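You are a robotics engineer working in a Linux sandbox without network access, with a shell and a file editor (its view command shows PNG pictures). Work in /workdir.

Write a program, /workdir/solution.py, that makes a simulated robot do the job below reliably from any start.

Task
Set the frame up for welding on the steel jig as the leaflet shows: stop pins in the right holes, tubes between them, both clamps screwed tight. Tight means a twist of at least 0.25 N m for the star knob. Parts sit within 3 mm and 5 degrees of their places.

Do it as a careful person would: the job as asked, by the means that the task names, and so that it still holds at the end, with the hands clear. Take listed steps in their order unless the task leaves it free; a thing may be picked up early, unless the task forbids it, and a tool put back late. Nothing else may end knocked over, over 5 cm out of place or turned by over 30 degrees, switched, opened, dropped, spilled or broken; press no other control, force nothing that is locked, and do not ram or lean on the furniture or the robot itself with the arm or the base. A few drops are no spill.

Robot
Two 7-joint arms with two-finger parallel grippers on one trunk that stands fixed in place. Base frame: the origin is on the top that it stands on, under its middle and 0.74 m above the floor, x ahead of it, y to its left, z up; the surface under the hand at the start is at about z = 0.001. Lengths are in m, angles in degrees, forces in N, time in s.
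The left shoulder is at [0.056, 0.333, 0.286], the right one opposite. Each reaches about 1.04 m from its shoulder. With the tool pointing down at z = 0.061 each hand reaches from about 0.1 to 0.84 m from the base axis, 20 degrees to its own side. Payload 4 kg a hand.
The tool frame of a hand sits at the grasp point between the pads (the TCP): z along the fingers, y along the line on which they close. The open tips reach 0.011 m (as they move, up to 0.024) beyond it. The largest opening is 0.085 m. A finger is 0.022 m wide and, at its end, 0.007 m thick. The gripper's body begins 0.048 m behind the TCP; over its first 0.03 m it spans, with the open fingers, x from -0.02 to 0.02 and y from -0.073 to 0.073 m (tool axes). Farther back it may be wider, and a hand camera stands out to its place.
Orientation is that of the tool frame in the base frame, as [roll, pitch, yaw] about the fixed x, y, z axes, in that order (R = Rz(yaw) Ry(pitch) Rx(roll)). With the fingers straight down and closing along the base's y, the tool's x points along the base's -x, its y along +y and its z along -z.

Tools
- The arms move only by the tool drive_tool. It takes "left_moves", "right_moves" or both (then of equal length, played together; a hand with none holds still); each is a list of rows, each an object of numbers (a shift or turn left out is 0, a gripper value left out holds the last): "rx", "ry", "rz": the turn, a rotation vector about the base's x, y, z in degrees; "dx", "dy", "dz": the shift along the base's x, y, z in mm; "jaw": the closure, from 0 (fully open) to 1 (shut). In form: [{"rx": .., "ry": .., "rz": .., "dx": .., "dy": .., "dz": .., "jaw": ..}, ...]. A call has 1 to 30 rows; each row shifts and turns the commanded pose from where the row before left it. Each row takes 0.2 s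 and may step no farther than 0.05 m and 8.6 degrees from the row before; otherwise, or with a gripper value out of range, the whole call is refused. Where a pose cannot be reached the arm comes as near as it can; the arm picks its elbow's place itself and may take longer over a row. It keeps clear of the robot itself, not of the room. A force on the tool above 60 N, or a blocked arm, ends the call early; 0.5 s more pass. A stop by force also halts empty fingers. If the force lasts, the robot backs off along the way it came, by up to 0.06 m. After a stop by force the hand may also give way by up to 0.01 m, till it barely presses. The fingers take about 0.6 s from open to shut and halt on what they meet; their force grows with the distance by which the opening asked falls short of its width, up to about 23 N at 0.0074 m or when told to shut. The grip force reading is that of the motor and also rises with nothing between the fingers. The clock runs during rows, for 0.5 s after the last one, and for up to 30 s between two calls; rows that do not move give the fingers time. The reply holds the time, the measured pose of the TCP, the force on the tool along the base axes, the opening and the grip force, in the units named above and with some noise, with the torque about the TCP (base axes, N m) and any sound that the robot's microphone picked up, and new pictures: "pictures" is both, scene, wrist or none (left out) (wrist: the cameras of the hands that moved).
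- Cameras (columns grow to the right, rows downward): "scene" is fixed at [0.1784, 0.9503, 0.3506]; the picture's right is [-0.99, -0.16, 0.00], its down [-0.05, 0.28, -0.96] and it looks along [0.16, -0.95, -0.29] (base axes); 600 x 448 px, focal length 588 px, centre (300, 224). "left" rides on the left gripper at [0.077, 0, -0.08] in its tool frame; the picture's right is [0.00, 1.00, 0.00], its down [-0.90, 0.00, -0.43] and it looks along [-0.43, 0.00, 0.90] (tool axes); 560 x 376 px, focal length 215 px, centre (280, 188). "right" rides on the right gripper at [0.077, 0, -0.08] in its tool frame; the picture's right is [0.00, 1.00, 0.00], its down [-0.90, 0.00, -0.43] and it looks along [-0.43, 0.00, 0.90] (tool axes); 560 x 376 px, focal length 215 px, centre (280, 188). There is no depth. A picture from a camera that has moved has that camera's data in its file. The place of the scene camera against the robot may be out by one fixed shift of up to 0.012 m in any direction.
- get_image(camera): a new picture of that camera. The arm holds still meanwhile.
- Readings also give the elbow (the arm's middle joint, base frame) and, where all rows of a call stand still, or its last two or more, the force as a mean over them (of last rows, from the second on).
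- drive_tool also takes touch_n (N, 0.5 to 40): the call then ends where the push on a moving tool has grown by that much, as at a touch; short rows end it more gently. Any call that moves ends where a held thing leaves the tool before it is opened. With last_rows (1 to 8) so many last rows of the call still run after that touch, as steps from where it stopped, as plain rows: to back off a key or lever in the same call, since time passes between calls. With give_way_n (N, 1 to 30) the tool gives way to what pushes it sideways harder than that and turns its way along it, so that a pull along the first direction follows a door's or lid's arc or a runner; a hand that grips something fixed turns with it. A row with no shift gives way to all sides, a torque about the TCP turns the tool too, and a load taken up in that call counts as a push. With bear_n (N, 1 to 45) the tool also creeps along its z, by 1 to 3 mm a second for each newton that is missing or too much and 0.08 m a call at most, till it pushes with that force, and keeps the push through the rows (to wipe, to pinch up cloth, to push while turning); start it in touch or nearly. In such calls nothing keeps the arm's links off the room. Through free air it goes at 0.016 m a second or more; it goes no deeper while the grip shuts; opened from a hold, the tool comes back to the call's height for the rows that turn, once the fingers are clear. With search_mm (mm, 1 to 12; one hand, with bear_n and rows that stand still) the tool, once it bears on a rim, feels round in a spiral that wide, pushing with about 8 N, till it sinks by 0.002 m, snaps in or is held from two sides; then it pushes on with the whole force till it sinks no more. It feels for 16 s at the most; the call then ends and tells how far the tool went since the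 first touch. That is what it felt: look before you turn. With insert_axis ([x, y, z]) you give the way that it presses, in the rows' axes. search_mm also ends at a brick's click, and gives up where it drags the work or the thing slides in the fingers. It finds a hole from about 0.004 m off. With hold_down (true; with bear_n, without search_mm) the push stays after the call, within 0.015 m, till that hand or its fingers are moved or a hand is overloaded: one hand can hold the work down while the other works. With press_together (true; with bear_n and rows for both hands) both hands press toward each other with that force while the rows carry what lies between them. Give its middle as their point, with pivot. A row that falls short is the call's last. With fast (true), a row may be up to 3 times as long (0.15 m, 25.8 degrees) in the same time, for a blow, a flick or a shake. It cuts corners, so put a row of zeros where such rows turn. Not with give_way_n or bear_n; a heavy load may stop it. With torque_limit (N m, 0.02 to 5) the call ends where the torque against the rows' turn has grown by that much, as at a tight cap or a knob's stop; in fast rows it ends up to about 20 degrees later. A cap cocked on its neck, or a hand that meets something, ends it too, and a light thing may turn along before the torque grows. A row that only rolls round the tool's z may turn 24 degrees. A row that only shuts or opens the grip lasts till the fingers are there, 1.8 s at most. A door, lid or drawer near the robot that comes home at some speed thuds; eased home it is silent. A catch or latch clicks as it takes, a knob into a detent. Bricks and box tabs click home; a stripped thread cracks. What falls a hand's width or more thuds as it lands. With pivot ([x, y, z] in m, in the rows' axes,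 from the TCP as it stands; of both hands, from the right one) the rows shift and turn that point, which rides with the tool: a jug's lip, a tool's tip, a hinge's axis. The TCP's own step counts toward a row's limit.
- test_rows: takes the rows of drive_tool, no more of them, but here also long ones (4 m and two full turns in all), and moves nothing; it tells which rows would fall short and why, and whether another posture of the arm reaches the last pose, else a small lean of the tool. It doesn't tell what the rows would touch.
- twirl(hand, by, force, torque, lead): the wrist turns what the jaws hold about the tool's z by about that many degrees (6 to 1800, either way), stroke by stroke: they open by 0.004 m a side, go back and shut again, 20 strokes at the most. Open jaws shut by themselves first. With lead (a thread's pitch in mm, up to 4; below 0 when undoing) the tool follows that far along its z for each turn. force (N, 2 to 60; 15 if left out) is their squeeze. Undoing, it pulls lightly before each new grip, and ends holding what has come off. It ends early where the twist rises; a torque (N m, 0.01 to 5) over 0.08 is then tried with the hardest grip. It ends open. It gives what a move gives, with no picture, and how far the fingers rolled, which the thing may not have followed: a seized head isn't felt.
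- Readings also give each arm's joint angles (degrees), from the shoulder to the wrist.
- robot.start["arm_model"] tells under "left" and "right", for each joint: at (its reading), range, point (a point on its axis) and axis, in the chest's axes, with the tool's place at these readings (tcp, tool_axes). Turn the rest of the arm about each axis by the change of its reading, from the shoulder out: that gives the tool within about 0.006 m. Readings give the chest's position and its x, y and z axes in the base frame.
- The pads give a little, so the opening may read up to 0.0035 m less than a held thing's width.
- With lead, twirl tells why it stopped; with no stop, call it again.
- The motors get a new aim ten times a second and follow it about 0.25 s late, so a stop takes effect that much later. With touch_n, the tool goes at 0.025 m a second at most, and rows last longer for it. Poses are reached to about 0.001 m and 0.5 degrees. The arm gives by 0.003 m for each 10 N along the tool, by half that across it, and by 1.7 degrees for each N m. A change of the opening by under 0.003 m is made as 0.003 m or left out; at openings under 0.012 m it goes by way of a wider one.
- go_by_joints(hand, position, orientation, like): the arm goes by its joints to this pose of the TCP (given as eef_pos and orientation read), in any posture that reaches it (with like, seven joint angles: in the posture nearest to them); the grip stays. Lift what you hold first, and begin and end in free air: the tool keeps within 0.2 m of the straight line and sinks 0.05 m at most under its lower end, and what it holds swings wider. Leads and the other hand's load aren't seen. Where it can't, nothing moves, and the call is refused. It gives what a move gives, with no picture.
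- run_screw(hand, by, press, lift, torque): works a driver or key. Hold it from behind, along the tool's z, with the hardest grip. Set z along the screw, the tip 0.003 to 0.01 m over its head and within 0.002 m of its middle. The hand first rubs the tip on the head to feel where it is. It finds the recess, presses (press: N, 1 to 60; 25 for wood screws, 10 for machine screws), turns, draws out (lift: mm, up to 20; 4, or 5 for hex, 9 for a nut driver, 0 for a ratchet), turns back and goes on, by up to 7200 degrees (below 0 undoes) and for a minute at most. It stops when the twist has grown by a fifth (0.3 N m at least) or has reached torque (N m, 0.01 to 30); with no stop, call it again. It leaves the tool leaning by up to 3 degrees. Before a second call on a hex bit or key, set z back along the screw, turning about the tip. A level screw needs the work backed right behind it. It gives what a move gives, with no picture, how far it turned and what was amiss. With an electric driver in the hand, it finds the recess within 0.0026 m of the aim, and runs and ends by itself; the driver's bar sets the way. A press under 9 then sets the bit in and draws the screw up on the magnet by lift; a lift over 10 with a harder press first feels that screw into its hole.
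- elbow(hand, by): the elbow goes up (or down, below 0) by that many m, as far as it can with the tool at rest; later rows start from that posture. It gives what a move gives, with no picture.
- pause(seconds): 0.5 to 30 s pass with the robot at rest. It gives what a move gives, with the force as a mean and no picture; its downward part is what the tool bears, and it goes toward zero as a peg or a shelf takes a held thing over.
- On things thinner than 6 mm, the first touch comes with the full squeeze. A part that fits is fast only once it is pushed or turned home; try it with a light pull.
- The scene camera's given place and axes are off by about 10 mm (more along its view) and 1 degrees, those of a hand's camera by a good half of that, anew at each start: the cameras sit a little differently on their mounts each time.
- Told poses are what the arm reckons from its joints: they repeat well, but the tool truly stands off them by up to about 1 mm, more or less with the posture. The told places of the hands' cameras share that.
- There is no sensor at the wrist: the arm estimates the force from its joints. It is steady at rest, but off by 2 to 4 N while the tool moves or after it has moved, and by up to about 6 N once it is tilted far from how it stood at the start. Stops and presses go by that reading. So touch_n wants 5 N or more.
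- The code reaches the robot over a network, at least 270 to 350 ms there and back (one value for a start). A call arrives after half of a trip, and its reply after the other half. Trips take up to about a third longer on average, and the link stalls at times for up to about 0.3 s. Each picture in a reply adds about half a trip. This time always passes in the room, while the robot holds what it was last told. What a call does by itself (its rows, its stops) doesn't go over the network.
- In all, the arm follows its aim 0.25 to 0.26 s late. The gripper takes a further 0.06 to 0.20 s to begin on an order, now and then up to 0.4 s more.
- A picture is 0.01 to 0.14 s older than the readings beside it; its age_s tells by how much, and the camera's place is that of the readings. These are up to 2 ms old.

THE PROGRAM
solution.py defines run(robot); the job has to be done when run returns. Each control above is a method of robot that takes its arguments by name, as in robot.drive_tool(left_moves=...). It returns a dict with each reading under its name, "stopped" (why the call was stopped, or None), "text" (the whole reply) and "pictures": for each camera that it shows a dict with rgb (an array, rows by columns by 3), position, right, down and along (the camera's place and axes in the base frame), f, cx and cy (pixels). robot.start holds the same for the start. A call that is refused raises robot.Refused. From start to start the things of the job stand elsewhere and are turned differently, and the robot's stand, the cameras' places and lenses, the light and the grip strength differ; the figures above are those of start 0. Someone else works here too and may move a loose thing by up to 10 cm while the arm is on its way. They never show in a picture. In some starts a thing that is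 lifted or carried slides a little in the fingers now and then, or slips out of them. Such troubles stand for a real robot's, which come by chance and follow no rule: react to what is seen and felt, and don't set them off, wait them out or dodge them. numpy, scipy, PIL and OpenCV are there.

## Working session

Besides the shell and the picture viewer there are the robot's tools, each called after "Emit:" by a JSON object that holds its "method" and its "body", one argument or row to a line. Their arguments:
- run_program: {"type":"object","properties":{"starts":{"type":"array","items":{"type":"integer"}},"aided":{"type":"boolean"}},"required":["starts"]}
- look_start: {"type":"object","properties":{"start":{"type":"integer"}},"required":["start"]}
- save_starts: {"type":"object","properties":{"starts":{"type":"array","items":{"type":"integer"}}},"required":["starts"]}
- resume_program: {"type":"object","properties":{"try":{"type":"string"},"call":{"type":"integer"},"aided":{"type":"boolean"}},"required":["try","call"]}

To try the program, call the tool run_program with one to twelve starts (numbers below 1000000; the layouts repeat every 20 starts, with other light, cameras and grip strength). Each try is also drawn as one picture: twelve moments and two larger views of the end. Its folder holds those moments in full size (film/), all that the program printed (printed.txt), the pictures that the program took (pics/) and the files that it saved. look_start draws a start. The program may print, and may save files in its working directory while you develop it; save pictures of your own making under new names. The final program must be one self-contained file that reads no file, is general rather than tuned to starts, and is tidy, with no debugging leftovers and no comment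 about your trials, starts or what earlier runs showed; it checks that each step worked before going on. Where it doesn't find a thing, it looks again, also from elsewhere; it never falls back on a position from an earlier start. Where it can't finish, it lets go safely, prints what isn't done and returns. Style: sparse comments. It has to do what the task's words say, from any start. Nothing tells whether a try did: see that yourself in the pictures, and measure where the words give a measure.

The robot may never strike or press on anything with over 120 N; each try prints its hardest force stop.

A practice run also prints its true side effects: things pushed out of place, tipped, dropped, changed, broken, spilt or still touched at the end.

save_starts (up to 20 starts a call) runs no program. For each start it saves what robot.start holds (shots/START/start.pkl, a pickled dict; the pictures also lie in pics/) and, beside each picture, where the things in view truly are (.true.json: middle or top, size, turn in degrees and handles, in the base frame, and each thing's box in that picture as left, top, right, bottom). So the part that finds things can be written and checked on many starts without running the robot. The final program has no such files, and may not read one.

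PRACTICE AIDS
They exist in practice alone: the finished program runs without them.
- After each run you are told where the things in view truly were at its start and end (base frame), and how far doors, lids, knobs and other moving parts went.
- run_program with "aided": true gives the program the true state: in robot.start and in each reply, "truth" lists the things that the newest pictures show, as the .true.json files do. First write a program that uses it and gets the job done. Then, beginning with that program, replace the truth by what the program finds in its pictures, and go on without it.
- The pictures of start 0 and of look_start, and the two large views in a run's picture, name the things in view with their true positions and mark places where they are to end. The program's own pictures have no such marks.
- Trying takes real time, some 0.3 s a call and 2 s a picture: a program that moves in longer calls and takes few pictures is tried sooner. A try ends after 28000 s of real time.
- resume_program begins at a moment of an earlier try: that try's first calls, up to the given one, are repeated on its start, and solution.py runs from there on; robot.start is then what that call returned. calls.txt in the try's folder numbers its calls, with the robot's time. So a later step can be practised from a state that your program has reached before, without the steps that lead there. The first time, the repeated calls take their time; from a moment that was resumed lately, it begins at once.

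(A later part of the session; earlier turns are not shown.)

```bash
cd /workdir && cat src/45_lookout.py src/48_handler.py
```

```text
def around(middle, radius):
    return middle + np.c_[np.vstack([ring(radius, 12), ring(radius / 2, 6)]), np.zeros(18)]


class Lookout(Bench):
    """Finds the jig and the parts with the hand cameras."""
    STATIONS = [(0, 0.33), (0.05, -0.33), (-0.2, -0.33), (-0.22, -0.05), (-0.2, 0.25), (0.22, 0.4),
                (-0.2, 0.5), (-0.4, -0.33), (0.25, -0.38), (0, 0), (0.03, 0.55), (-0.36, 0.12)]
    LEVELS = np.array([0, RACK_Z, PLATE_Z, PLATE_Z + 0.025, PLATE_Z + 0.04])

    def __init__(self, robot):
        super().__init__(robot)
        self.last_seen = {}

    def screens(self, arm):
        return self.stands() + self.link.trunk() + self.link.other(arm).links() + arm.links()[:1]

    def look(self, arm):
        arm.move(arm.aim, pictures='wrist')
        return View(arm, self.link.reply['pictures'][arm.name], self.screens(arm))

    def look_at(self, points, height, unlike=()):
        """A view of some points from above, not from where the views in unlike were taken."""
        middle, options = points.mean(0), []
        obstacles, balls, screens = self.obstacles(), hand_balls(Arm.FULL), self.stands() + self.link.trunk()
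        for arm in self.arms:
            roll = arm.roll()
            for yaw, (lean, slant) in product(range(0, 360, 30), ((0, 6), (0, 18), (0, 32), (-20, -8), (-20, 4))):
                R = tool_axes(yaw, lean)
                eye = middle + turn(UP, yaw) @ (-height * np.tan(np.radians(slant)), 0, height)
                T = pose(eye - R @ arm.eye[:3, 3], R=R)
                cost = arm.strain(T)
                if cost < np.inf and clearance(balls, T, obstacles) > 0.02:
                    steep = unit(eye - points)[:, 2] * Camera(arm, T, Arm.FULL, screens).shows(points)
                    cost += 8 * (1 - steep.mean()) + abs(arm.posture(T)[0][6] - roll) / 400 + apart(T, arm.aim)[0]
                    cost += sum(4 * ramp(np.linalg.norm(unit(v.p - middle) - unit(eye - middle)), 0.45, 0.1) for v in unlike)
                    options.append((cost, arm, T))
        for _, arm, T in sorted(options, key=lambda option: option[0])[:8]:
            if self.travel(arm, T, Arm.FULL):
                return self.look(arm)
        return None

    def find_the_jig(self):
        views = [View(arm, self.link.reply['pictures'][arm.name], []) for arm in self.arms]
        guess = max(map(find_jig, views), key=lambda found: found[1])[0]
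        for arm in self.arms:
            arm.move(pose((min(arm.aim[0, 3], 0.44), arm.aim[1, 3], 0.33), R=arm.aim[:3, :3]))
        views = []
        for middle in [guess[:3, 3], *((0.33, y, PLATE_Z) for y in (0, -0.25, 0.25, -0.5, 0.5))]:
            for _ in range(2):
                view = self.look_at(around(np.minimum(middle, (0.42, 1, 1)), 0.18), 0.38, views[-1:])
                if view is None:
                    break
                views.append(view)
                jig, count = find_jig(view)
                if count > 26:
                    self.jig = jig
                    return view.arm
                if count < 14:
                    break
                middle = jig[:3, 3]
        raise Stuck('the jig was not found')

    def calibrate(self, arm):
        """Finds how the camera sits on the hand, and the jig to a fraction of a millimetre."""
        views, side = [], np.sign(arm.roll()) or 1
        obstacles, balls, holes = self.obstacles(), hand_balls(Arm.FULL), apply(self.jig, HOLES)
        for roll, height in ((115, 0.2), (60, 0.15), (0, 0.24), (-60, 0.15), (-115, 0.2), (-90, 0.27), (30, 0.2)):
            options = []
            for x, y in product((-0.12, -0.06, 0, 0.05), np.arange(-0.18, 0.19, 0.06)):
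                p = apply(self.jig, (x, y, height - PLATE_Z))
                T = pose(p, R=tool_axes(heading(p - arm.foot) + 180 + side * roll))
                if arm.strain(T) < np.inf and clearance(balls, T, obstacles) > 0.02:
                    spread = min([0.14] + [np.linalg.norm(p[:2] - v.tool[:2, 3]) for v in views])
                    count = Camera(arm, T, Arm.FULL, []).shows(holes).sum()
                    options.append((arm.strain(T) - min(count, 24) / 6 - 14 * spread, T))
            if options and self.travel(arm, min(options, key=lambda option: option[0])[1], Arm.FULL):
                views.append(self.look(arm))
            if len(views) >= 5:
                eye, jig, good = calibrate(views, arm.eye, self.jig)
                if good:
                    arm.eye, arm.jig, self.jig = eye, jig, jig
                    arm.white = plate_colour(views, jig)
                    return views
        raise Stuck(f'the {arm.name} camera could not be set by the jig')

    def find_the_leaflet(self, views):
        y = np.arange(-0.45, 0.45, 0.005)
        foot = apply(self.jig, np.c_[np.full_like(y, 0.181), y, np.full_like(y, 0.015 - PLATE_Z)])
        paper = 0
        for view in views:
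            view.screens = view.screens[len(self.stands()):]
            paper = paper + view.shows(foot) * (1 - 2 * sample(view.tints['green'], view.project(foot)))
        middle = y[np.convolve(np.clip(paper, -1, 1), np.ones(85), 'same').argmax()]
        if abs(middle) < 0.2:
            self.leaflet = middle - 0.22, middle + 0.22

    def fit(self, kind, T, views, spread, without=None):
        seated = kind is PIN and T[2, 2] > 0.95
        seat = [Box(T @ pose((0, 0, -0.02)), (0.05, 0.05, 0.02))] * int(seated)
        return Fit(kind, T, views, self.things(without) + seat).refine(spread)

    def plausible(self, fit):
        """Whether a fit is good and leaves the part outside everything else."""
        inner = apply(fit.T, fit.kind.middle + 0.6 * (fit.kind.skin[:, :3] - fit.kind.middle))
        inner = inner[inner[:, 2] > apply(fit.T, fit.kind.middle)[2] - 0.002]
        others = self.things() + self.stands() + self.link.trunk()
        return fit.good and clearance(np.c_[inner, np.zeros(len(inner))], SAME, others) > -0.003

    def note(self, kind, T, strayed=False):
        part = Part(kind, T, strayed)
        self.parts.append(part)
        if part.middle[2] < 0.022:
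            self.bare |= kind.boxes(T)[0].distance(self.floor(part.middle[2])) < 0.02
        return part

    def missing(self, kind):
        return kind.count - sum(part.kind is kind for part in self.parts)

    def map_bench(self, view):
        floor = self.floor()
        seen = view.shows(floor) & (np.linalg.norm(floor - view.p, axis=2) < 0.55)
        self.bare |= seen & (sample(view.tints['green'], view.project(floor)) > 0.6)

    def scan(self, view, kinds, middle, radius):
        """Takes in the parts that stand upright in a view, on the bench top or in the rack."""
        for kind in kinds:
            for _, T in candidates(view, kind, SAME, RACK_Z * (kind is PIN), middle, radius, 2 * kind.count + 2):
                if all(np.linalg.norm(part.T[:3, 3] - T[:3, 3]) > 0.015 for part in self.parts):
                    fit = self.fit(kind, T, [view], kind.level(3))
                    if fit.shown > 0.99 and self.plausible(fit) and self.missing(kind):
                        self.note(kind, fit.T)
        pins = np.array([part.T[:2, 3] for part in self.parts if part.kind is PIN])
        if self.rack is None and len(pins) == PIN.count:
            (x, y), size, yaw = cv2.minAreaRect((pins * 1000).astype(np.float32))
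            self.rack = Box(pose((x / 1000, y / 1000, RACK_Z / 2), yaw), (*(np.array(size) / 2000 + 0.029), RACK_Z / 2))

    def survey(self):
        views = {station: [] for station in self.STATIONS}
        for station in self.STATIONS * 2:
            kinds = [kind for kind in KINDS if self.missing(kind)]
            if not kinds:
                return
            middle = apply(self.jig, (*station, -PLATE_Z))
            view = self.look_at(around(middle, 0.16), 0.36, views[station])
            if view:
                views[station].append(view)
                self.map_bench(view)
                self.scan(view, kinds, middle, 0.27)

    def at_rest(self, kind, T, floor, view):
        """How a part that seems to lie at T on a level floor would rest on the things there, or None."""
        middle, along = apply(T, kind.middle), pose(yaw=heading(T[:, 0]))
        s = np.linspace(-1, 1, 31) * (kind.length / 2 - 0.006) * kind.slender
        z = np.arange(0.001, 0.1, 0.002)
        column = (middle * (1, 1, 0) + s[:, None] * along[:3, 0])[:, None] + z[:, None] * UP
        inside = np.any([box.distance(column) < 0 for box in self.things()], axis=0)
        heights, slopes = (inside * (z + 0.001)).max(1), np.linspace(-0.6, 0.6, 121)
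        levels = (heights - slopes[:, None] * s).max(1)
        k = (levels + 0.005 * np.abs(slopes)).argmin()
        if abs(levels[k] - floor) > 0.012:
            return None
        ray = view.p - middle
        tilt = pose(middle, R=turn(along[:3, 1], -np.degrees(np.arctan(slopes[k])))) @ pose(-middle)
        return shifted(tilt @ T, ray / ray[2] * (levels[k] - floor))

    def sightings(self, kind, view, middle, radius):
        """The ways in which a stray part may lie near a point, going by one view."""
        guesses, kept = [], []
        for stance, floor in product(kind.stances, (0, 0.018, 0.035, 0.055, 0.075)):
            for score, T in candidates(view, kind, stance, floor, middle, radius, 6 + kind.count):
                guesses.append((score + 0.1 * (stance is SAME), self.at_rest(kind, T, floor, view)))
        for _, T in sorted(guesses, key=lambda guess: -guess[0]):
            if T is not None and not any(np.less(apart(kind.alike(T, other), other), (0.005, 10)).all() for other in kept):
                kept.append(T)
        fits = [self.fit(kind, T, [view], kind.loose(3)) for T in kept[:20]]
        return sorted((fit for fit in fits if fit.match > 0.6 and fit.tint > 0.4 and fit.shown > 0.4),
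                      key=lambda fit: -fit.agreement - 0.15 * self.plausible(fit))

    def levelled(self, fit):
        """A fit made exactly level if it nearly is, on the nearest known height."""
        kind = fit.kind
        if kind is PIN and abs(fit.T[2, 2]) < 0.99:
            fit.T = fit.T @ pose(yaw=heading(fit.T[2, :2]) - 90)
        axis = fit.T[:3, np.abs(fit.T[2, :3]).argmax()]
        axis = axis * np.sign(axis[2])
        lean = np.degrees(np.arccos(min(axis[2], 1)))
        if lean < min(0.3 / kind.length, 7):
            middle = apply(fit.T, kind.middle)
            T = pose(middle, R=turn(unit(np.cross(axis, UP)), lean)) @ pose(-middle) @ fit.T
            base = T[2, 3] if T[2, 2] > 0.99 else apply(T, kind.balls[:, :3])[:, 2].min()
            drop = min(self.LEVELS - base, key=abs)
            level = self.fit(kind, shifted(T, UP * drop), fit.views, kind.level(1.5))
            if abs(drop) < 0.004 and level.good:
                return level.T
        return fit.T

    def identify(self, kind, guesses, views):
        """The pose among some guesses that all views bear out, or None."""
        fits = [self.fit(kind, guess.T, views, kind.loose(4)) for guess in guesses]
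        fits = [fit for fit in fits if fit.shown > 0.6 and self.plausible(fit)]
        if not fits:
            return None
        return self.levelled(max(fits, key=lambda fit: fit.agreement + 0.15 * kind.slender * (kind.tilt(fit.T) < 35)))

    def seek(self, kind, near):
        """Looks for a stray part, first near a point and then all over the bench."""
        near = near * (1, 1, 0)
        stations = sorted(apply(self.jig, np.c_[self.STATIONS, np.full(len(self.STATIONS), -PLATE_Z)]),
                          key=lambda station: np.linalg.norm(station - near))
        tried = []
        for middle, radius in [(near, 0.11), (near, 0.18), (near, 0.18)] + [(station, 0.2) for station in stations]:
            first = self.look_at(around(middle, radius + kind.length / 4), 0.22 + 0.7 * radius, tried[-2:])
            if first is None:
                continue
            tried.append(first)
            self.map_bench(first)
            guesses = self.sightings(kind, first, middle, radius + 0.04)[:8]
            if not guesses:
                continue
            middle = apply(guesses[0].T, kind.middle)
            second = self.look_at(around(middle, 0.03 + kind.length / 2), 0.2 + 0.3 * kind.length, [first])
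            if second:
                T = self.identify(kind, guesses + self.sightings(kind, second, middle, 0.07)[:4], [first, second])
                if T is not None:
                    return self.note(kind, T, strayed=True)
        return None

    def find_again(self, part):
        self.parts.remove(part)
        self.last_seen[part.kind] = part.middle
        self.seek(part.kind, part.middle)

    def spot(self, part, view):
        """Measures a part anew; tells whether it is still there."""
        kind, level = part.kind, np.abs(part.T[2, :3]).max() > 0.99999
        for mm in (2, 6):
            fit = self.fit(kind, part.T, [view], kind.level(mm) if level else (mm, mm, 1, 2, 1, kind.level(mm)[5]), part)
            if fit.good or mm == 2 and fit.match > 0.8 and fit.tint > 0.45:
                part.T = kind.alike(fit.T, part.T)
                return True
        return False

    def in_hand(self, arm, view):
        """Measures how the held part sits in the fingers."""
        kind = arm.held.kind
        for mm, degrees in ((2, 3), (5, 8), (12, 15)):
            fit = Fit(kind, view.tool @ inv(arm.grasp), [view])
            skew = 0.3 if kind.slender else 3
            if fit.refine((mm, 0.5, mm, 0.3, degrees, skew), view.tool).agreement > 0.6:
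                arm.grasp = inv(kind.alike(fit.T, view.tool @ inv(arm.grasp))) @ view.tool
                return True
        return False


Stop = namedtuple('Stop', 'cost T gap roll')
Plan = namedtuple('Plan', 'cost arm grip pick drop')


class Handler(Lookout):
    """Takes parts up and lays them down."""
    STEEPEST, SLANT_COST = 66, 1 / 12

    def stops(self, arm, kind, T, grip, spares, obstacles):
        """The ways in which a hand can stand with a grip at a part that lies at T."""
        found = []
        for same in T @ kind.symmetries:
            tool = same @ grip.T
            slant = np.degrees(np.arccos(np.clip(-tool[2, 2], -1, 1)))
            if slant > self.STEEPEST or max(arm.strain(tool), arm.strain(shifted(tool, UP * 0.07))) == np.inf:
                continue
            way = [shifted(tool, away(tool) * h) for h in (0, 0.012, 0.03, 0.06)]
            for k, gap in enumerate(np.add(grip.width, spares)):
                balls = hand_balls(gap)
                body = balls[balls[:, 3] > 0.005]
                room = clearance(balls, way, obstacles)
                if room > 0.001 and clearance(body, tool, kind.boxes(same)) > -0.001:
                    crowd = ramp(clearance(body, way, obstacles), 0.02, 0) + ramp(room, 0.0025, 0)
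                    cost = arm.strain(tool) + crowd + k / 2 + slant * self.SLANT_COST
                    found.append(Stop(cost, tool, gap, arm.posture(tool)[0][6]))
                    break
        return found

    def picks(self, part, T):
        """A function that gives the stops at which an arm can take a part at T by one of its grips."""
        obstacles = self.obstacles(part)

        @lru_cache(None)
        def of(arm, k):
            found = []
            for stop in self.stops(arm, part.kind, T, part.kind.grips[k], (0.012, 0.007), obstacles):
                if not any(barred is arm and apart(stop.T, other)[1] < 10 for barred, other in part.barred):
                    off, askew = apart(shifted(stop.T, UP * 0.1), arm.aim)
                    tips = apply(stop.T, np.outer((1, -1), (0, stop.gap / 2 + 0.008, 0)) + (0, 0, 0.02))
                    unknown = (tips[:, 2] < 0.02) & ~self.bare[self.cell_of(tips)]
                    found.append(stop._replace(cost=stop.cost + off + askew / 300 + unknown.mean()))
            return found
        return of

    def plans(self, part, T, goal, picks):
        """The ways to take a part from T to a goal, the handiest first."""
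        kind, obstacles, found = part.kind, self.obstacles(part), []
        slants = np.array([kind.slants(T), kind.slants(goal)])
        bounds = [grip.cost for grip in kind.grips] + slants.sum(0) * self.SLANT_COST
        for k in np.argsort(bounds):
            if slants[:, k].max() > self.STEEPEST:
                continue
            found.sort(key=lambda plan: -plan.cost)
            while found and found[-1].cost < bounds[k] + 0.3:
                yield found.pop()
            grip = kind.grips[k]
            for arm in self.arms:
                drops = picks(arm, k) and self.stops(arm, kind, goal, grip, (0.006,), obstacles)
                pairs = [Plan(grip.cost + pick.cost + drop.cost + abs(drop.roll - pick.roll) / 150, arm, grip, pick, drop)
                         for pick, drop in product(picks(arm, k), drops)]
                found += sorted(pairs, key=lambda plan: plan.cost)[:4]
        yield from sorted(found, key=lambda plan: plan.cost)

    def plan(self, part, T, goal, picks=None):
        """The handiest way to take a part from T to a goal for which there is a route, or None."""
        failed = []
        for plan in self.plans(part, T, goal, picks or self.picks(part, T)):
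            if any(arm is plan.arm and max(apart(a, plan.pick.T)[1], apart(b, plan.drop.T)[1]) < 20 for arm, a, b in failed):
                continue
            over = shifted(plan.drop.T, UP * 0.04)
            if self.way(plan.arm, plan.pick.T, over, plan.pick.roll, [plan.grip.width], part, plan.grip.T):
                return plan
            failed.append((plan.arm, plan.pick.T, plan.drop.T))
            if len(failed) > 10:
                break
        return None

    def free_spots(self, part):
        """Poses on the bench top with room for a part, the handiest first."""
        floor = self.floor(0.012)
        room = ndimage.distance_transform_edt(ndimage.binary_closing(self.bare, iterations=2)) * self.CELL
        room = np.min([room] + [box.distance(floor) for box in self.obstacles(part)[1:]], axis=0)
        line = np.outer(np.linspace(-0.5, 0.5, 9), (part.kind.length, 0, 0))
        spots = []
        for p, yaw in product(floor[::8, ::8][room[::8, ::8] > 0.035] * (1, 1, 0), range(0, 360, 30)):
            T = pose(p, yaw)
            clear = room[self.cell_of(apply(T, line))].min()
            if clear > 0.03:
                reach = min(abs(np.linalg.norm(p - arm.foot) - 0.43) for arm in self.arms)
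                spots.append((3 * np.linalg.norm(p - part.middle) + 8 * reach - 40 * min(clear, 0.07) + CHANCE.random(), T))
        return [T for _, T in sorted(spots, key=lambda spot: spot[0])[:50]]

    def detour(self, part, goal=None):
        """A plan that lays a part down where it can go on to a goal, or else as upright as can be."""
        picks, spots, fallback = self.picks(part, part.T), self.free_spots(part), None
        for release, stance in part.kind.releases():
            plans = ((self.plan(part, part.T, spot @ release, picks), spot @ stance) for spot in spots)
            for plan, after in islice((each for each in plans if each[0]), 4):
                if goal is None or self.plan(part, after, goal):
                    return plan
                fallback = fallback or plan
        return fallback

    def pick(self, part, plan):
        """Takes a part up by a plan; gives False if that has to be planned anew."""
        arm, pick, before = plan.arm, plan.pick.T, part.T
        hover = 0.14 if part.kind is LONG else 0.085
        hovers = [shifted(pick, way * h) for h in (hover, hover - 0.03) for way in (away(pick), UP)]
        if not any(arm.strain(T) < np.inf and self.travel(arm, T, plan.pick.gap) for T in hovers):
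            part.barred.append((arm, pick))
            return False
        if not self.spot(part, self.look(arm)):
            self.find_again(part)
            raise Trouble(f'the {part.kind.name} is not where it was')
        off, askew = apart(part.T, before)
        if off > 0.006 or askew > 8:
            return False
        pick = part.T @ inv(before) @ pick
        part.barred.append((arm, pick))
        start = shifted(pick, away(pick) * 0.036)
        if not arm.reaches([start, pick]):
            return False
        arm.move(start)
        if arm.shift(pick[:3, 3] - arm.at[:3, 3], step=0.005, touch_n=9):
            arm.shift(away(pick) * 0.0015)
        if apart(arm.at, pick)[0] < 0.005:
            arm.grip(0)
            if abs(arm.gap - plan.grip.width) > 0.004:
                arm.grip(0)
            if abs(arm.gap - plan.grip.width) < 0.004:
                arm.held, arm.width, part.T = part, arm.gap, pick @ inv(plan.grip.T)
                arm.grasp = plan.grip.T @ pose(apply(inv(pick), arm.at[:3, 3]) * (1, 0, 1))
                return True
            arm.grip(plan.pick.gap)
        arm.move(shifted(pick, away(pick) * 0.06))
        return False

    def take(self, part, planner):
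        """Takes a part up by the first plan that works; gives that plan, or None if there is none."""
        for _ in range(8):
            plan = planner()
            if plan is None or self.pick(part, plan):
                part.barred = []
                return plan
        self.find_again(part)
        raise Trouble(f'the {part.kind.name} could not be taken')

    def release(self, arm):
        part, arm.held = arm.held, None
        part.T, part.strayed = arm.at @ inv(arm.grasp), True
        arm.grip(min(arm.gap + 0.007, Arm.FULL))
        self.withdraw(arm, 0.13 if part.kind is LONG else 0.09)
        return part

    def set_down(self, arm, T):
        """Lays the held part down at T, or failing that where it is, and finds out how it lies."""
        depth = arm.at[2, 3]
        if self.travel(arm, shifted(T @ arm.grasp, UP * 0.06)):
            self.in_hand(arm, self.look(arm))
            arm.move(shifted(T @ arm.grasp, UP * 0.03))
            depth = 0.036
        arm.shift(-UP * depth, step=0.005, touch_n=6)
        self.find_again(self.release(arm))

    def lay_aside(self, part, goal=None):
        plan = self.take(part, lambda: self.detour(part, goal))
        if plan:
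            self.set_down(plan.arm, plan.drop.T @ inv(plan.grip.T))
        return plan is not None

    def free_hands(self):
        """After a mishap: puts back what is held, and looks for what has slipped out."""
        for arm in self.arms:
            if arm.held and not arm.lost_hold:
                try:
                    self.set_down(arm, arm.held.T)
                except Trouble:
                    if arm.held and not arm.lost_hold:
                        arm.shift(-UP * arm.at[2, 3], step=0.005, touch_n=6)
                        self.find_again(self.release(arm))
            if arm.held:
                part, arm.held = arm.held, None
                part.T = arm.at @ inv(arm.grasp)
                self.withdraw(arm, 0.08)
                self.find_again(part)
```

```bash
cd /workdir && cat src/50_job.py src/90_run.py src/dev_log.py; cat scratch/off.py scratch/plan_off.py scratch/mkexp.py scratch/exp_tail.py
```

```text
class Slot:
    """A place on the jig; entry is the height from which a part goes straight down into it."""

    def __init__(self, kind, p, yaw, entry):
        self.kind, self.nominal, self.entry = kind, pose(p, yaw), entry
        self.part = self.found = None
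        self.tries = 0
        self.tight = False

    def __str__(self):
        return '{} at x = {:.0f} mm, y = {:.0f} mm on the jig'.format(self.kind.name, *self.nominal[:2, 3] * 1000)

    @property
    def done(self):
        return self.part is not None and (self.tight or self.kind is not KNOB)

    def holds(self, found):
        """Whether a part found at this pose on the jig sits well."""
        if found is None or self.kind.tilt(found) > 3:
            return False
        off, askew = apart(self.kind.alike(found, self.nominal), self.nominal)
        return off < 0.0025 and (askew < 3 or not self.kind.slender)


class Job(Handler):
    NUDGES = np.array([(0, 0), (0, 0), (0, 1), (0, -1), (1, 0), (-1, 0), (1.2, 1.2), (-1.2, -1.2)]) * 0.001
    THREAD = 0.0097

    def __init__(self, robot):
        super().__init__(robot)
        pins = [(x * u, y * v, 0) for y, x, (u, v) in product((-1, 1), (1, -1), ((0.05, 0.15), (0.1, 0.1)))]
        self.slots = ([Slot(PIN, p, 0, 0.02) for p in sorted(pins, key=lambda p: p[1])]
                      + [Slot(LONG, (0.0735 * s, 0, 0), 90 * s, 0.038) for s in (1, -1)]
                      + [Slot(SHORT, (0, 0.1235 * s, 0), 90 + 90 * s, 0.038) for s in (1, -1)]
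                      + [Slot(CROSS, (0, 0, 0), 0, 0.025)]
                      + [Slot(BAR, (0, 0.05 * s, 0.025), 0, 0.027) for s in (1, -1)]
                      + [Slot(KNOB, (0, 0.05 * s, 0.04 + self.THREAD), 0, 0.004) for s in (1, -1)])

    def placed(self, kind):
        return [slot for slot in self.slots if slot.kind is kind and slot.part]

    def loose(self):
        return [part for part in self.parts if all(slot.part is not part for slot in self.slots)]

    def goal(self, slot):
        """Where on the jig to set a part down, given where its neighbours have come to lie."""
        goal, longs = slot.nominal, [other.found[:2, 3] - other.nominal[:2, 3] for other in self.placed(LONG)]
        if slot.kind is LONG:
            return goal @ pose((0, -0.001, 0))
        if slot.kind is SHORT and len(longs) == 2:
            s = np.sign(goal[1, 3])
            far, near = s * longs[0][1] - longs[0][0], s * longs[1][1] + longs[1][0]
            return shifted(goal, np.clip(((near - far) / 2, s * (near + far + 0.003) / 4, 0), -0.0015, 0.0015))
        if slot.kind is CROSS and len(longs) == 2:
            return pose((*np.mean(longs, 0), 0), heading((0.13, longs[0][1] - longs[1][1])))
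        return goal

    def insert(self, arm, slot, end):
        """Brings the held part over its place and down into it."""
        kind = slot.kind
        turned = inv(self.jig @ self.goal(slot)) @ end
        inward = self.jig[:3, :3] @ slot.nominal[:3, 1] * 0.004 * (kind is LONG and not self.placed(SHORT))
        seat = arm.jig @ self.goal(slot) @ turned @ arm.grasp
        if not self.travel(arm, shifted(seat, inward + UP * (slot.entry + 0.016))):
            raise Trouble(f'no way to the place of the {slot}')
        for nudge in self.NUDGES:
            view = self.look(arm)
            self.in_hand(arm, view)
            seat = register(view, arm.jig) @ shifted(self.goal(slot), (*nudge, 0)) @ turned @ arm.grasp
            if inward.any():
                arm.move(shifted(seat, inward + UP * (slot.entry + 0.008)))
                if not arm.shift(-UP * (slot.entry - 0.003), step=0.005, touch_n=7):
                    arm.home_in(seat, (0.009, 0.007, 0.005, 0.003))
            else:
                arm.home_in(seat, slot.entry + np.array([0.011, 0.008, 0.005, 0.0025]))
            arm.shift(UP * (seat[2, 3] - 0.004 - arm.at[2, 3]), step=0.003, touch_n=6)
            if arm.at[2, 3] - seat[2, 3] < (0.0016 if kind in (CROSS, KNOB) else 0.004):
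                return
            arm.move(shifted(seat, inward + UP * (slot.entry + 0.016)), step=0.02)
        raise Trouble(f'the {slot} does not go in')

    def start_thread(self, arm):
        """Gives the knob its first turn, so that it stays on the stud when it is let go."""
        knob, obstacles = pose((arm.at @ inv(arm.grasp))[:3, 3]), self.obstacles()
        pressed = inv(knob) @ shifted(arm.aim, -UP * 0.001)
        path = list(takewhile(lambda T: arm.strain(T) < np.inf and clearance(hand_balls(arm.gap), T, obstacles) > 0.001,
                              [knob @ pose(yaw=-a) @ pressed for a in range(0, 65, 8)]))
        if path and arm.reaches(path):
            arm.move(path)

    def measure(self, part, goal, view):
        """Where on the jig a part lies that should be near a goal there, or None."""
        kind, jig = part.kind, register(view, view.arm.jig)
        fits = []
        for mm in (1.5, 6):
            fits.append(self.fit(kind, jig @ goal, [view], kind.level(mm), part))
            if fits[-1].good:
                return inv(jig) @ fits[-1].T
        faint = fits[0]
        return inv(jig) @ faint.T if faint.match > 0.65 and faint.tint > 0.45 and faint.shown > 0.5 else None

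    def book(self, slot, part, found):
        slot.part, slot.found, part.T = part, found, self.jig @ found

    def exposed(self):
        """The tubes and bars in place that nothing holds yet."""
        held_by = {LONG: self.placed(CROSS) + self.placed(BAR), SHORT: self.placed(BAR), CROSS: self.placed(BAR)}
        knobs = [slot.nominal[1, 3] for slot in self.placed(KNOB)]
        return ([slot for kind in held_by for slot in self.placed(kind) if not held_by[kind]]
                + [slot for slot in self.placed(BAR) if slot.nominal[1, 3] not in knobs])

    def inspect(self, slots, view=None):
        """Measures parts at their places; one that two views show out of place counts as loose again."""
        views, astray = [], {}
        for _ in range(2):
            if view is None and slots:
                points = np.vstack([apply(slot.part.T, slot.kind.balls[::4, :3]) for slot in slots])
                view = self.look_at(points, 0.14 + 0.35 * np.ptp(points, axis=0).max(), views)
            if view is None:
                break
            astray = {}
            for slot in slots:
                found = self.measure(slot.part, slot.found, view)
                if slot.holds(found):
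                    self.book(slot, slot.part, found)
                else:
                    astray[slot] = found
            slots, views, view = list(astray), [view], None
        for slot, found in astray.items():
            part, slot.part = slot.part, None
            if found is None:
                self.find_again(part)
            else:
                part.T = self.jig @ found

    def tighten(self, slot):
        """Screws a knob down until the twist has risen, tries it once more and looks that it is down."""
        part, grip = slot.part, min(KNOB.grips, key=lambda grip: grip.cost + grip.T[2, 2])
        stops = [(stop, arm) for arm in self.arms
                 for stop in self.stops(arm, KNOB, self.jig @ slot.nominal, grip, (0.012,), self.obstacles(part))]
        for stop, arm in sorted(stops, key=lambda each: each[0].cost + apart(each[0].T, each[1].aim)[1] / 90):
            if self.travel(arm, shifted(stop.T, UP * 0.06), stop.gap):
                break
        else:
            raise Trouble(f'no way to the {slot}')
        arm.home_in(arm.jig @ inv(self.jig) @ stop.T, (0.025, 0.012, 0.005))
        arm.shift(UP * (stop.T[2, 3] - arm.at[2, 3]), step=0.004, touch_n=9)
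        stalls = 0
        for _ in range(6):
            reply = self.link.call('twirl', hand=arm.name, by=1080, force=15, torque=0.5, lead=1.5)
            arm.aim = arm.at
            stalls = stalls + 1 if 'rose to the torque' in (reply['stopped'] or '') else 0
            firm = stalls > 1 and reply['fingers rolled'] < 15
            if firm or arm.at[2, 3] < stop.T[2, 3] - 1.4 * self.THREAD:
                break
        self.withdraw(arm, 0.08)
        view, down = self.look(arm), shifted(slot.nominal, -UP * self.THREAD)
        found = self.measure(part, down, view)
        if found is not None and apart(found, down)[0] < 0.0025:
            self.book(slot, part, found)
            slot.tight = firm
        else:
            self.inspect([slot], view)

    def place(self, slot, part):
        """Takes a part straight to its place; tells whether there is a way to."""
        plan = self.take(part, lambda: self.plan(part, part.T, self.jig @ self.goal(slot)))
        if plan:
            self.insert(plan.arm, slot, plan.drop.T @ inv(plan.grip.T))
            if slot.kind is KNOB:
                self.start_thread(plan.arm)
            self.release(plan.arm)
            self.book(slot, part, part.kind.alike(self.goal(slot), inv(self.jig) @ part.T))
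            self.inspect([slot] + [other for other in self.exposed() if other is not slot], self.look(plan.arm))
        return plan is not None

    def fill(self, slot):
        """Does the next thing that is needed to get a part into a place."""
        goal = self.jig @ self.goal(slot)
        for part in self.loose():
            over_jig = self.plate().distance(apply(part.T, part.kind.balls[:, :3]) * (1, 1, 0)).min() < 0.001
            if part.kind is slot.kind and slot.holds(inv(self.jig) @ part.T):
                return self.book(slot, part, inv(self.jig) @ part.T)
            if part.kind is not slot.kind and over_jig and self.lay_aside(part):
                return
        parts = sorted((part for part in self.loose() if part.kind is slot.kind),
                       key=lambda part: np.linalg.norm(part.middle - goal[:3, 3]) - part.strayed)
        if not parts:
            if not self.seek(slot.kind, self.last_seen.get(slot.kind, goal[:3, 3])):
                raise Stuck(f'no {slot.kind.name} can be found')
            return
        for part in parts:
            if self.place(slot, part) or self.lay_aside(part, goal):
                return
        for other in self.loose():
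            near = clearance(slot.kind.balls, parts[0].T, other.kind.boxes(other.T)) < 0.03
            if other not in parts and near and self.lay_aside(other):
                return
        self.find_again(parts[0])

    def work(self):
        first = self.find_the_jig()
        self.find_the_leaflet(self.calibrate(first) + self.calibrate(self.link.other(first)))
        self.survey()
        self.assemble()

    def assemble(self):
        mishap = False
        while slot := next((slot for slot in self.slots if not slot.done), None):
            slot.tries += 1
            if slot.tries > 12:
                raise Stuck(f'too many tries at the {slot}')
            try:
                if mishap:
                    self.free_hands()
                    self.inspect(self.exposed())
                elif slot.part:
                    self.tighten(slot)
                else:
                    self.fill(slot)
                slot.tries, mishap = slot.tries - mishap, False
            except (Trouble, self.link.robot.Refused):
                mishap = True

    def stand_clear(self):
        """Lets go of anything still held and takes both hands away from the work."""
        for arm in sorted(self.arms, key=lambda arm: arm.held is None):
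            try:
                if arm.held and not arm.lost_hold:
                    arm.shift(-UP * arm.at[2, 3], step=0.005, touch_n=6)
                if arm.held:
                    self.release(arm)
                self.park(arm)
            except (Trouble, self.link.robot.Refused) as trouble:
                print(f'The {arm.name} hand is not clear:', trouble)


def run(robot):
    job = Job(robot)
    try:
        job.work()
    except (Stuck, Trouble, robot.Refused) as reason:
        print('Stopped:', reason)
    finally:
        job.stand_clear()
    for slot in job.slots:
        if not slot.done:
            print('Not done:', slot)


import pickle, time, traceback
np.set_printoptions(precision=4, suppress=True, linewidth=200)
_log = open('log.txt', 'w'); _S = {}
def L(*a):
    print(f"[{_S['rec'].n} {_S['rec'].clock:.0f}s]", *a, file=_log, flush=True)
def P(T):
    return '(%.1f %.1f %.1f y%.1f t%.1f)' % (*(T[:3, 3] * 1000), heading(T[:, 0]), np.degrees(np.arccos(np.clip(abs(T[2, 2]), 0, 1))) if T[2, 2] < -0.5 and False else np.degrees(np.arccos(np.clip(T[2, 2], -1, 1))))
class Rec:
    def __init__(s, robot):
        s._r = robot; s.start = robot.start; s.Refused = robot.Refused; s.n = 0; s.clock = 0; _S['rec'] = s; s.truth = None
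    def __getattr__(s, name):
        def call(**kw):
            s.n += 1
            try: r = getattr(s._r, name)(**kw)
            except s.Refused as e:
                L('  # REFUSED', name, str(e)[:300]); raise
            s.clock = r.get('clock', s.clock); s.truth = r.get('truth') or s.truth
            extra = [l for l in r['text'].split('\n') if l and not l.startswith(('left_', 'right_', 'chest', 'clock', 'right joints', 'left joints', 'taken', 'stops so')) and 'as much as was asked' not in l]
            if name == 'test_rows' and 'short' in r['text'] or name != 'test_rows' and extra: L('  #', name, str(extra)[:330])
            if name == 'go_by_joints': L('  # joints', kw['hand'], np.round(kw['like']), r[kw['hand'] + '_joint angles'])
            return r
        return call
def _wrap(cls, name, after):
    f = getattr(cls, name)
    def g(self, *a, **k):
        try: r = f(self, *a, **k)
        except Trouble as t:
            L(name, 'raised', t); raise
        after(self, r, *a, **k); return r
    setattr(cls, name, g)
def _dump(job, view, arm):
    who = [f.name for f in traceback.extract_stack() if f.name not in ('g', '_dump', 'look', 'look_at')][-1]
    n = _S['rec'].n; _S['view'] = n
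    pickle.dump(dict(png=cv2.imencode('.png', view.raw.astype(np.uint8))[1], f=arm.focal, centre=arm.centre, tool=view.tool, gap=arm.gap, eye=arm.eye, arm=arm.name, jig=arm.jig, white=arm.white, wjig=job.jig,
                     bodies=[(b.T, b.half, b.radius) for b in job.screens(arm)], truth=_S['rec'].truth, held=arm.held and arm.held.kind.name, grasp=arm.grasp,
                     rack=job.rack and (job.rack.T, job.rack.half), parts=[(p.kind.name, p.T, p is arm.held) for p in job.parts]), open(f'v{n:04d}_{who}.pkl', 'wb'))
    if who not in ('insert', 'fill'): L('  view', who, arm.name, view.p.round(3), np.round(arm.read('joint angles')).astype(int))
def _terr(kind, T):
    tr = [t for t in _S['rec'].truth or [] if t['name'] == kind.name]
    if not tr: return ''
    m = apply(T, kind.middle); t = min(tr, key=lambda t: np.linalg.norm(m - t['centre']))
    return f"err{((m - t['centre']) * 1000).round(1)} yaw{t['yaw']} tilt{t.get('tilt')}" if np.linalg.norm(m - t['centre']) < 0.1 else 'no truth'
def _fit(f, r, *a, **k):
    who = [x.name for x in traceback.extract_stack() if x.name not in ('g', '_fit', 'fit', '<listcomp>')][-1]
    if who != 'scan' and (who != 'seek' or f.agreement > 0.45): L('   fit', who, f.kind.name, P(f.T), 'sh%.2f ag%.2f ti%.2f' % (f.shown, f.agreement, f.tint), _terr(f.kind, f.T))
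_wrap(Bench, 'look', _dump); _wrap(Fit, 'refine', _fit)
_wrap(Bench, 'calibrate', lambda j, r, arm: L('calibrated', arm.name, len(r), P(arm.jig), arm.eye[:3, 3], arm.white))
_wrap(Bench, 'find_the_leaflet', lambda j, r, v: L('leaflet', np.round(j.leaflet, 3)))
_wrap(Bench, 'survey', lambda j, r: [L('  part', p.kind.name, P(p.T), _terr(p.kind, p.T)) for p in j.parts if not p.strayed and p.kind is not PIN] and L('missing', [(k.name, j.missing(k)) for k in KINDS if j.missing(k)]))
_wrap(Bench, 'travel', lambda j, r, arm, T, gap=None: r or L('  no travel', arm.name, P(T), arm.read('joint angles')))
_wrap(Job, 'plan', lambda j, r, part, *a, **k: L('plan', part.kind.name, P(part.T), r and (r[0].name, P(r[1]), round(r[2], 4), 'G', r[4][:3, 3].round(3))))
_wrap(Job, 'pick', lambda j, r, part, plan: L('pick', r, 'gap', plan[0].gap))
_wrap(Job, 'in_hand', lambda j, r, arm, v: L('  in hand', r, P(inv(arm.grasp)), rotvec(arm.grasp[:3, :3] @ tool_axes(round(heading(-arm.grasp[:, 0]) / 15) * 15).T).round(1), 'jig', P(inv(arm.jig) @ register(v, arm.jig))))
def _home(a, r, T, h): _S['seat'] = T; L('  homed', ((a.at[:3, 3] - T[:3, 3]) * 1000).round(1), rotvec(a.at[:3, :3] @ T[:3, :3].T).round(2), np.round(a.read('joint angles')).astype(int))
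_wrap(Arm, 'home_in', _home)
def _shift(a, r, by, **o):
    if 'touch_n' in o and a.held and 'seat' in _S: L('  down', r, ((a.at[:3, 3] - _S['seat'][:3, 3]) * 1000).round(1), a.read('wrist_force'))
_wrap(Arm, 'shift', _shift)
_wrap(Job, 'check', lambda j, r, slot, part, v: L('CHECK', slot, slot.part is not None, P(inv(j.jig @ slot.nominal) @ part.T)))
for _n in ('insert', 'fill', 'recover', 'seek', 'tighten'): _wrap(Job, _n, lambda *a, **k: None)
_run = run
def run(robot):
    rec = Rec(robot); t = time.process_time()
    try: _run(rec)
    finally: L('end, cpu', round(time.process_time() - t)); print('clock', rec.clock)
import pickle,glob,sys,time,types
sys.path.insert(0,'/workdir'); sys.path.insert(0,'/workdir/scratch')
import importlib.util
exec("".join(open(f).read() for f in sorted(glob.glob("/workdir/src/[0-9]*.py"))))
from mont import mont
np.set_printoptions(precision=3,suppress=True,linewidth=200)
K={k.name:k for k in KINDS}
def mkview(f,white=None):
    d=pickle.load(open(f,'rb'))
    rgb=cv2.imdecode(d['png'],1) if 'png' in d else d['rgb']
    arm=types.SimpleNamespace(at=d['tool'],gap=d['gap'],eye=d['eye'],name=d['arm'],white=d.get('white',white),focal=d['f'],centre=d['centre'],size=np.array([560,376]),jig=d['jig'])
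    v=View(arm,dict(rgb=rgb),[Box(*b) for b in d['bodies']]); v.d=d
    return v
def draw(v,fits=(),sc=2,mask=False):
    im=cv2.resize((255*(v.raw/255)**.8).astype(np.uint8),None,fx=sc,fy=sc,interpolation=cv2.INTER_CUBIC)
    if mask:
        uv=np.dstack(np.meshgrid(np.arange(0,560,4.),np.arange(0,376,4.)))
        for u,w in uv[~v.shows(v.onto(uv,0.0))]: cv2.circle(im,(int(u*sc),int(w*sc)),1,(255,0,255),-1)
    for f,c in fits:
        E,_=f.visible(v)
        for u,w in f.pixels(v,f.T,E[:,:3]): cv2.circle(im,(int(round(((u+.5)*sc-.5)*4)),int(round(((w+.5)*sc-.5)*4))),4,c,-1,cv2.LINE_AA,2)
    return im
import json
def truth_of(s):
    th={}
    for f in glob.glob(f'/workdir/shots/{s%20}/pics/*.true.json'):
        for t in json.load(open(f))['things']: th[tuple(t['centre'])]=t
    return list(th.values())
def world(v):
    """A Job as it stood when the view was taken."""
    j=Job.__new__(Job); d=v.d
    class Fake:
        Refused=Exception; start=pickle.load(open('/workdir/shots/0/start.pkl','rb'))
    Job.__init__(j,Fake); j.jig=d['wjig']; j.rack=d['rack'] and Box(*d['rack']); j.leaflet=(-.22,.22)
    j.parts=[Part(K[n],T,False) for n,T,h in d['parts'] if not h]
    return j
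def zoom(im,v,p,sc,w=210):
    u,x=(v.project(np.array(p))*sc).astype(int); im=np.pad(im,((w,w),(w,w),(0,0))); u=np.clip(u,0,im.shape[1]-2*w); x=np.clip(x,0,im.shape[0]-2*w)
    return im[x:x+2*w,u:u+2*w].copy()
import pickle,sys,time
sys.path.insert(0,'/workdir/scratch')
from off import *
class Fake:
    Refused=Exception
    def __init__(s,d): s.start=d
def layout(s):
    j=Job(Fake(pickle.load(open(f'/workdir/shots/{s}/start.pkl','rb')))); th=truth_of(s)
    pins=np.array([t['centre'] for t in th if t['name']=='stop pin' and t['size'][2]>.05]); c=(pins.max(0)+pins.min(0))/2-(0,.33,0)
    j.jig=pose((c[0],c[1],PLATE_Z)); j.leaflet=(-.14,.3) if s in(0,6) else (-.21,.23); j.bare[:]=(j.cells[...,1]>-.51)&(j.cells[...,1]<.5)&(j.cells[...,0]<.35)&(j.floor()[...,0]>-.1)
    j.rack=Box(pose((c[0],c[1]+.33,.013)),(.122,.058,.013))
    for t in th:
        if t['name'] in K:
            k=K[t['name']]; j.parts.append(Part(k,pose((*t['centre'][:2],RACK_Z if k is PIN else 0),t['yaw']+90*(k is CROSS)),False))
    for a in j.arms: a.aim=j.rest(a)
    return j
def sl(T): return round(np.degrees(np.arccos(np.clip(-T[2,2],-1,1))))
def say(pl): return pl.arm.name[0]+(f'{sl(pl.pick.T)}/{sl(pl.drop.T)}' if sl(pl.pick.T)+sl(pl.drop.T) else '')+(f'c{pl.grip.cost:.0f}' if pl.grip.cost>.5 else '')
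if __name__=='__main__':
  for s in map(int,sys.argv[1:]) if sys.argv[1:] else range(20):
    j=layout(s); out=[];t0=time.time()
    for slot in j.slots:
        goal=j.jig@slot.nominal
        loose=[p for p in j.parts if p.kind is slot.kind and not p.strayed]
        if not loose: out.append('-'); continue
        p=min(loose,key=lambda p:np.linalg.norm(p.middle-goal[:3,3]))
        pl=j.plan(p,p.T,goal)
        if pl is None:
            d=j.detour(p,goal); out.append(f'NONE:{p.kind.name}{p.T[:2,3]}->'+(say(d)+str(d.drop.T[:2,3]) if d else 'STUCK'))
        else:
            out.append(say(pl)); arm=pl.arm
            arm.aim=shifted(pl.drop.T,UP*.09); o=j.link.other(arm); o.aim=j.rest(o)
        p.T=goal; p.strayed=True
    print(s,' '.join(out),round(time.time()-t0),flush=True)
import sys; sys.path.insert(0,'/workdir/scratch')
from off import *
import base64
vl=pickle.load(open('runs/009_start2/v0431_pick.pkl','rb')); vr=pickle.load(open('runs/009_start2/v0414_pick.pkl','rb'))
st=pickle.load(open('shots/2/start.pkl','rb')); j=Job(types.SimpleNamespace(start=st))
arms=[]
for a,v in zip(j.arms,(vr,vl)):
    assert a.name==v['arm']
    d={k:x for k,x in a.__dict__.items() if k!='link'}; d.update(eye=v['eye'],jig=v['jig'],white=v['white']); arms.append(d)
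S=dict(arms=arms,jig=vl['wjig'],rack=vl['rack'],parts=[(n,T) for n,T,h in vl['parts']])
open('scratch/state.b64','w').write(base64.b64encode(pickle.dumps(S)).decode())

import base64
def restore(robot):
    S = pickle.loads(base64.b64decode(STATE)); K = {k.name: k for k in KINDS}
    def link_init(self, robot):
        self.robot, self.reply = robot, robot.start; self.arms = []
        for d in S['arms']:
            a = Arm.__new__(Arm); a.__dict__.update(d); a.link = self; a.aim = a.at; self.arms.append(a)
    Link.__init__ = link_init
    j = Job(robot); j.jig = S['jig']; j.rack = Box(*S['rack']); j.leaflet = (-.22, .25); j.bare[:] = True
    j.parts = [Part(K[n], T) for n, T in S['parts']]
    return j
def _run(robot):
    j = restore(robot); slot = j.slots[-2]; goal = j.jig @ slot.nominal
    part = max([p for p in j.parts if p.kind is KNOB], key=lambda p: p.T[0, 3])
    plan = j.plan(part, goal, True); assert j.pick(part, plan); arm = plan[0]
    turned = inv(goal) @ plan[3]; seat = arm.jig @ slot.nominal @ turned @ arm.grasp
    j.travel(arm, shifted(seat, UP * 0.02)); G0 = arm.grasp
    view = j.look(arm); j.in_hand(arm, view)
    seat = register(view, arm.jig) @ slot.nominal @ turned @ arm.grasp
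    def down(seat):
        arm.home_in(seat, (0.015, 0.012, 0.009, 0.0065))
        arm.shift(UP * (seat[2, 3] - 0.004 - arm.at[2, 3]), step=0.003, touch_n=6)
        L('z', arm.at[2, 3], 'off', ((inv(seat) @ arm.at)[:3, 3] * 1000).round(1))
    for dy in (0, 0.8, -0.8, 1.5, -1.5, 2.5, -2.5, 0):
        L('dy', dy); down(seat @ pose((0, dy / 1000, 0))); arm.move(shifted(seat, UP * 0.02), step=0.02)
    view = j.look(arm); j.in_hand(arm, view); seat = register(view, arm.jig) @ slot.nominal @ turned @ arm.grasp
    down(seat); L('joints', arm.read('joint angles'), arm.roll())
    def pull():
        z = arm.at[2, 3]; A = arm.aim; r = arm.shift(UP * 0.006, step=0.002, touch_n=6); L('pull', r, (arm.at[2, 3] - z) * 1000, arm.read('wrist_force'))
        arm.shift(-UP * 0.01, step=0.003, touch_n=6); L('back', arm.at[2, 3], arm.read('wrist_force'))
    pull()
    for k in range(3):
        if abs(arm.roll()) > 150 and k: break
        r = j.link.call('drive_tool', **arm.spelled([np.r_[0, 0, 0, 0, 0, -15.]] * 4), bear_n=5); arm.aim = arm.at
        L('turned', arm.at[2, 3], arm.roll(), arm.read('wrist_force'), arm.read('torque')); pull()
    arm.held = None
    for k in range(6):
        r = j.link.call('twirl', hand=arm.name, by=1080, force=15, torque=0.5, lead=1.25); arm.aim = arm.at
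        L('twirl', r['text'].replace('\n', ' | ')[-900:], arm.at[:3, 3], {k: v for k, v in r.items() if k in ('fingers rolled', 'strokes', 'stopped')})
        if r['stopped'] and 'torque' in r['stopped'] and r['fingers rolled'] < 15: break
    j.look(arm); arm.grip(0)
    sgn = 1
    for lim in (0.15, 0.25, 0.35, 0.5):
        y = heading(arm.at[:, 0])
        r = j.link.call('drive_tool', **arm.spelled([np.r_[0, 0, 0, 0, 0, 1.]] * 12), torque_limit=lim); arm.aim = arm.at
        L('undo', lim, wrap(heading(arm.at[:, 0]) - y), arm.read('torque'), r['stopped'])
    arm.grip(0.06); j.withdraw(arm, 0.08); j.look(arm)
```

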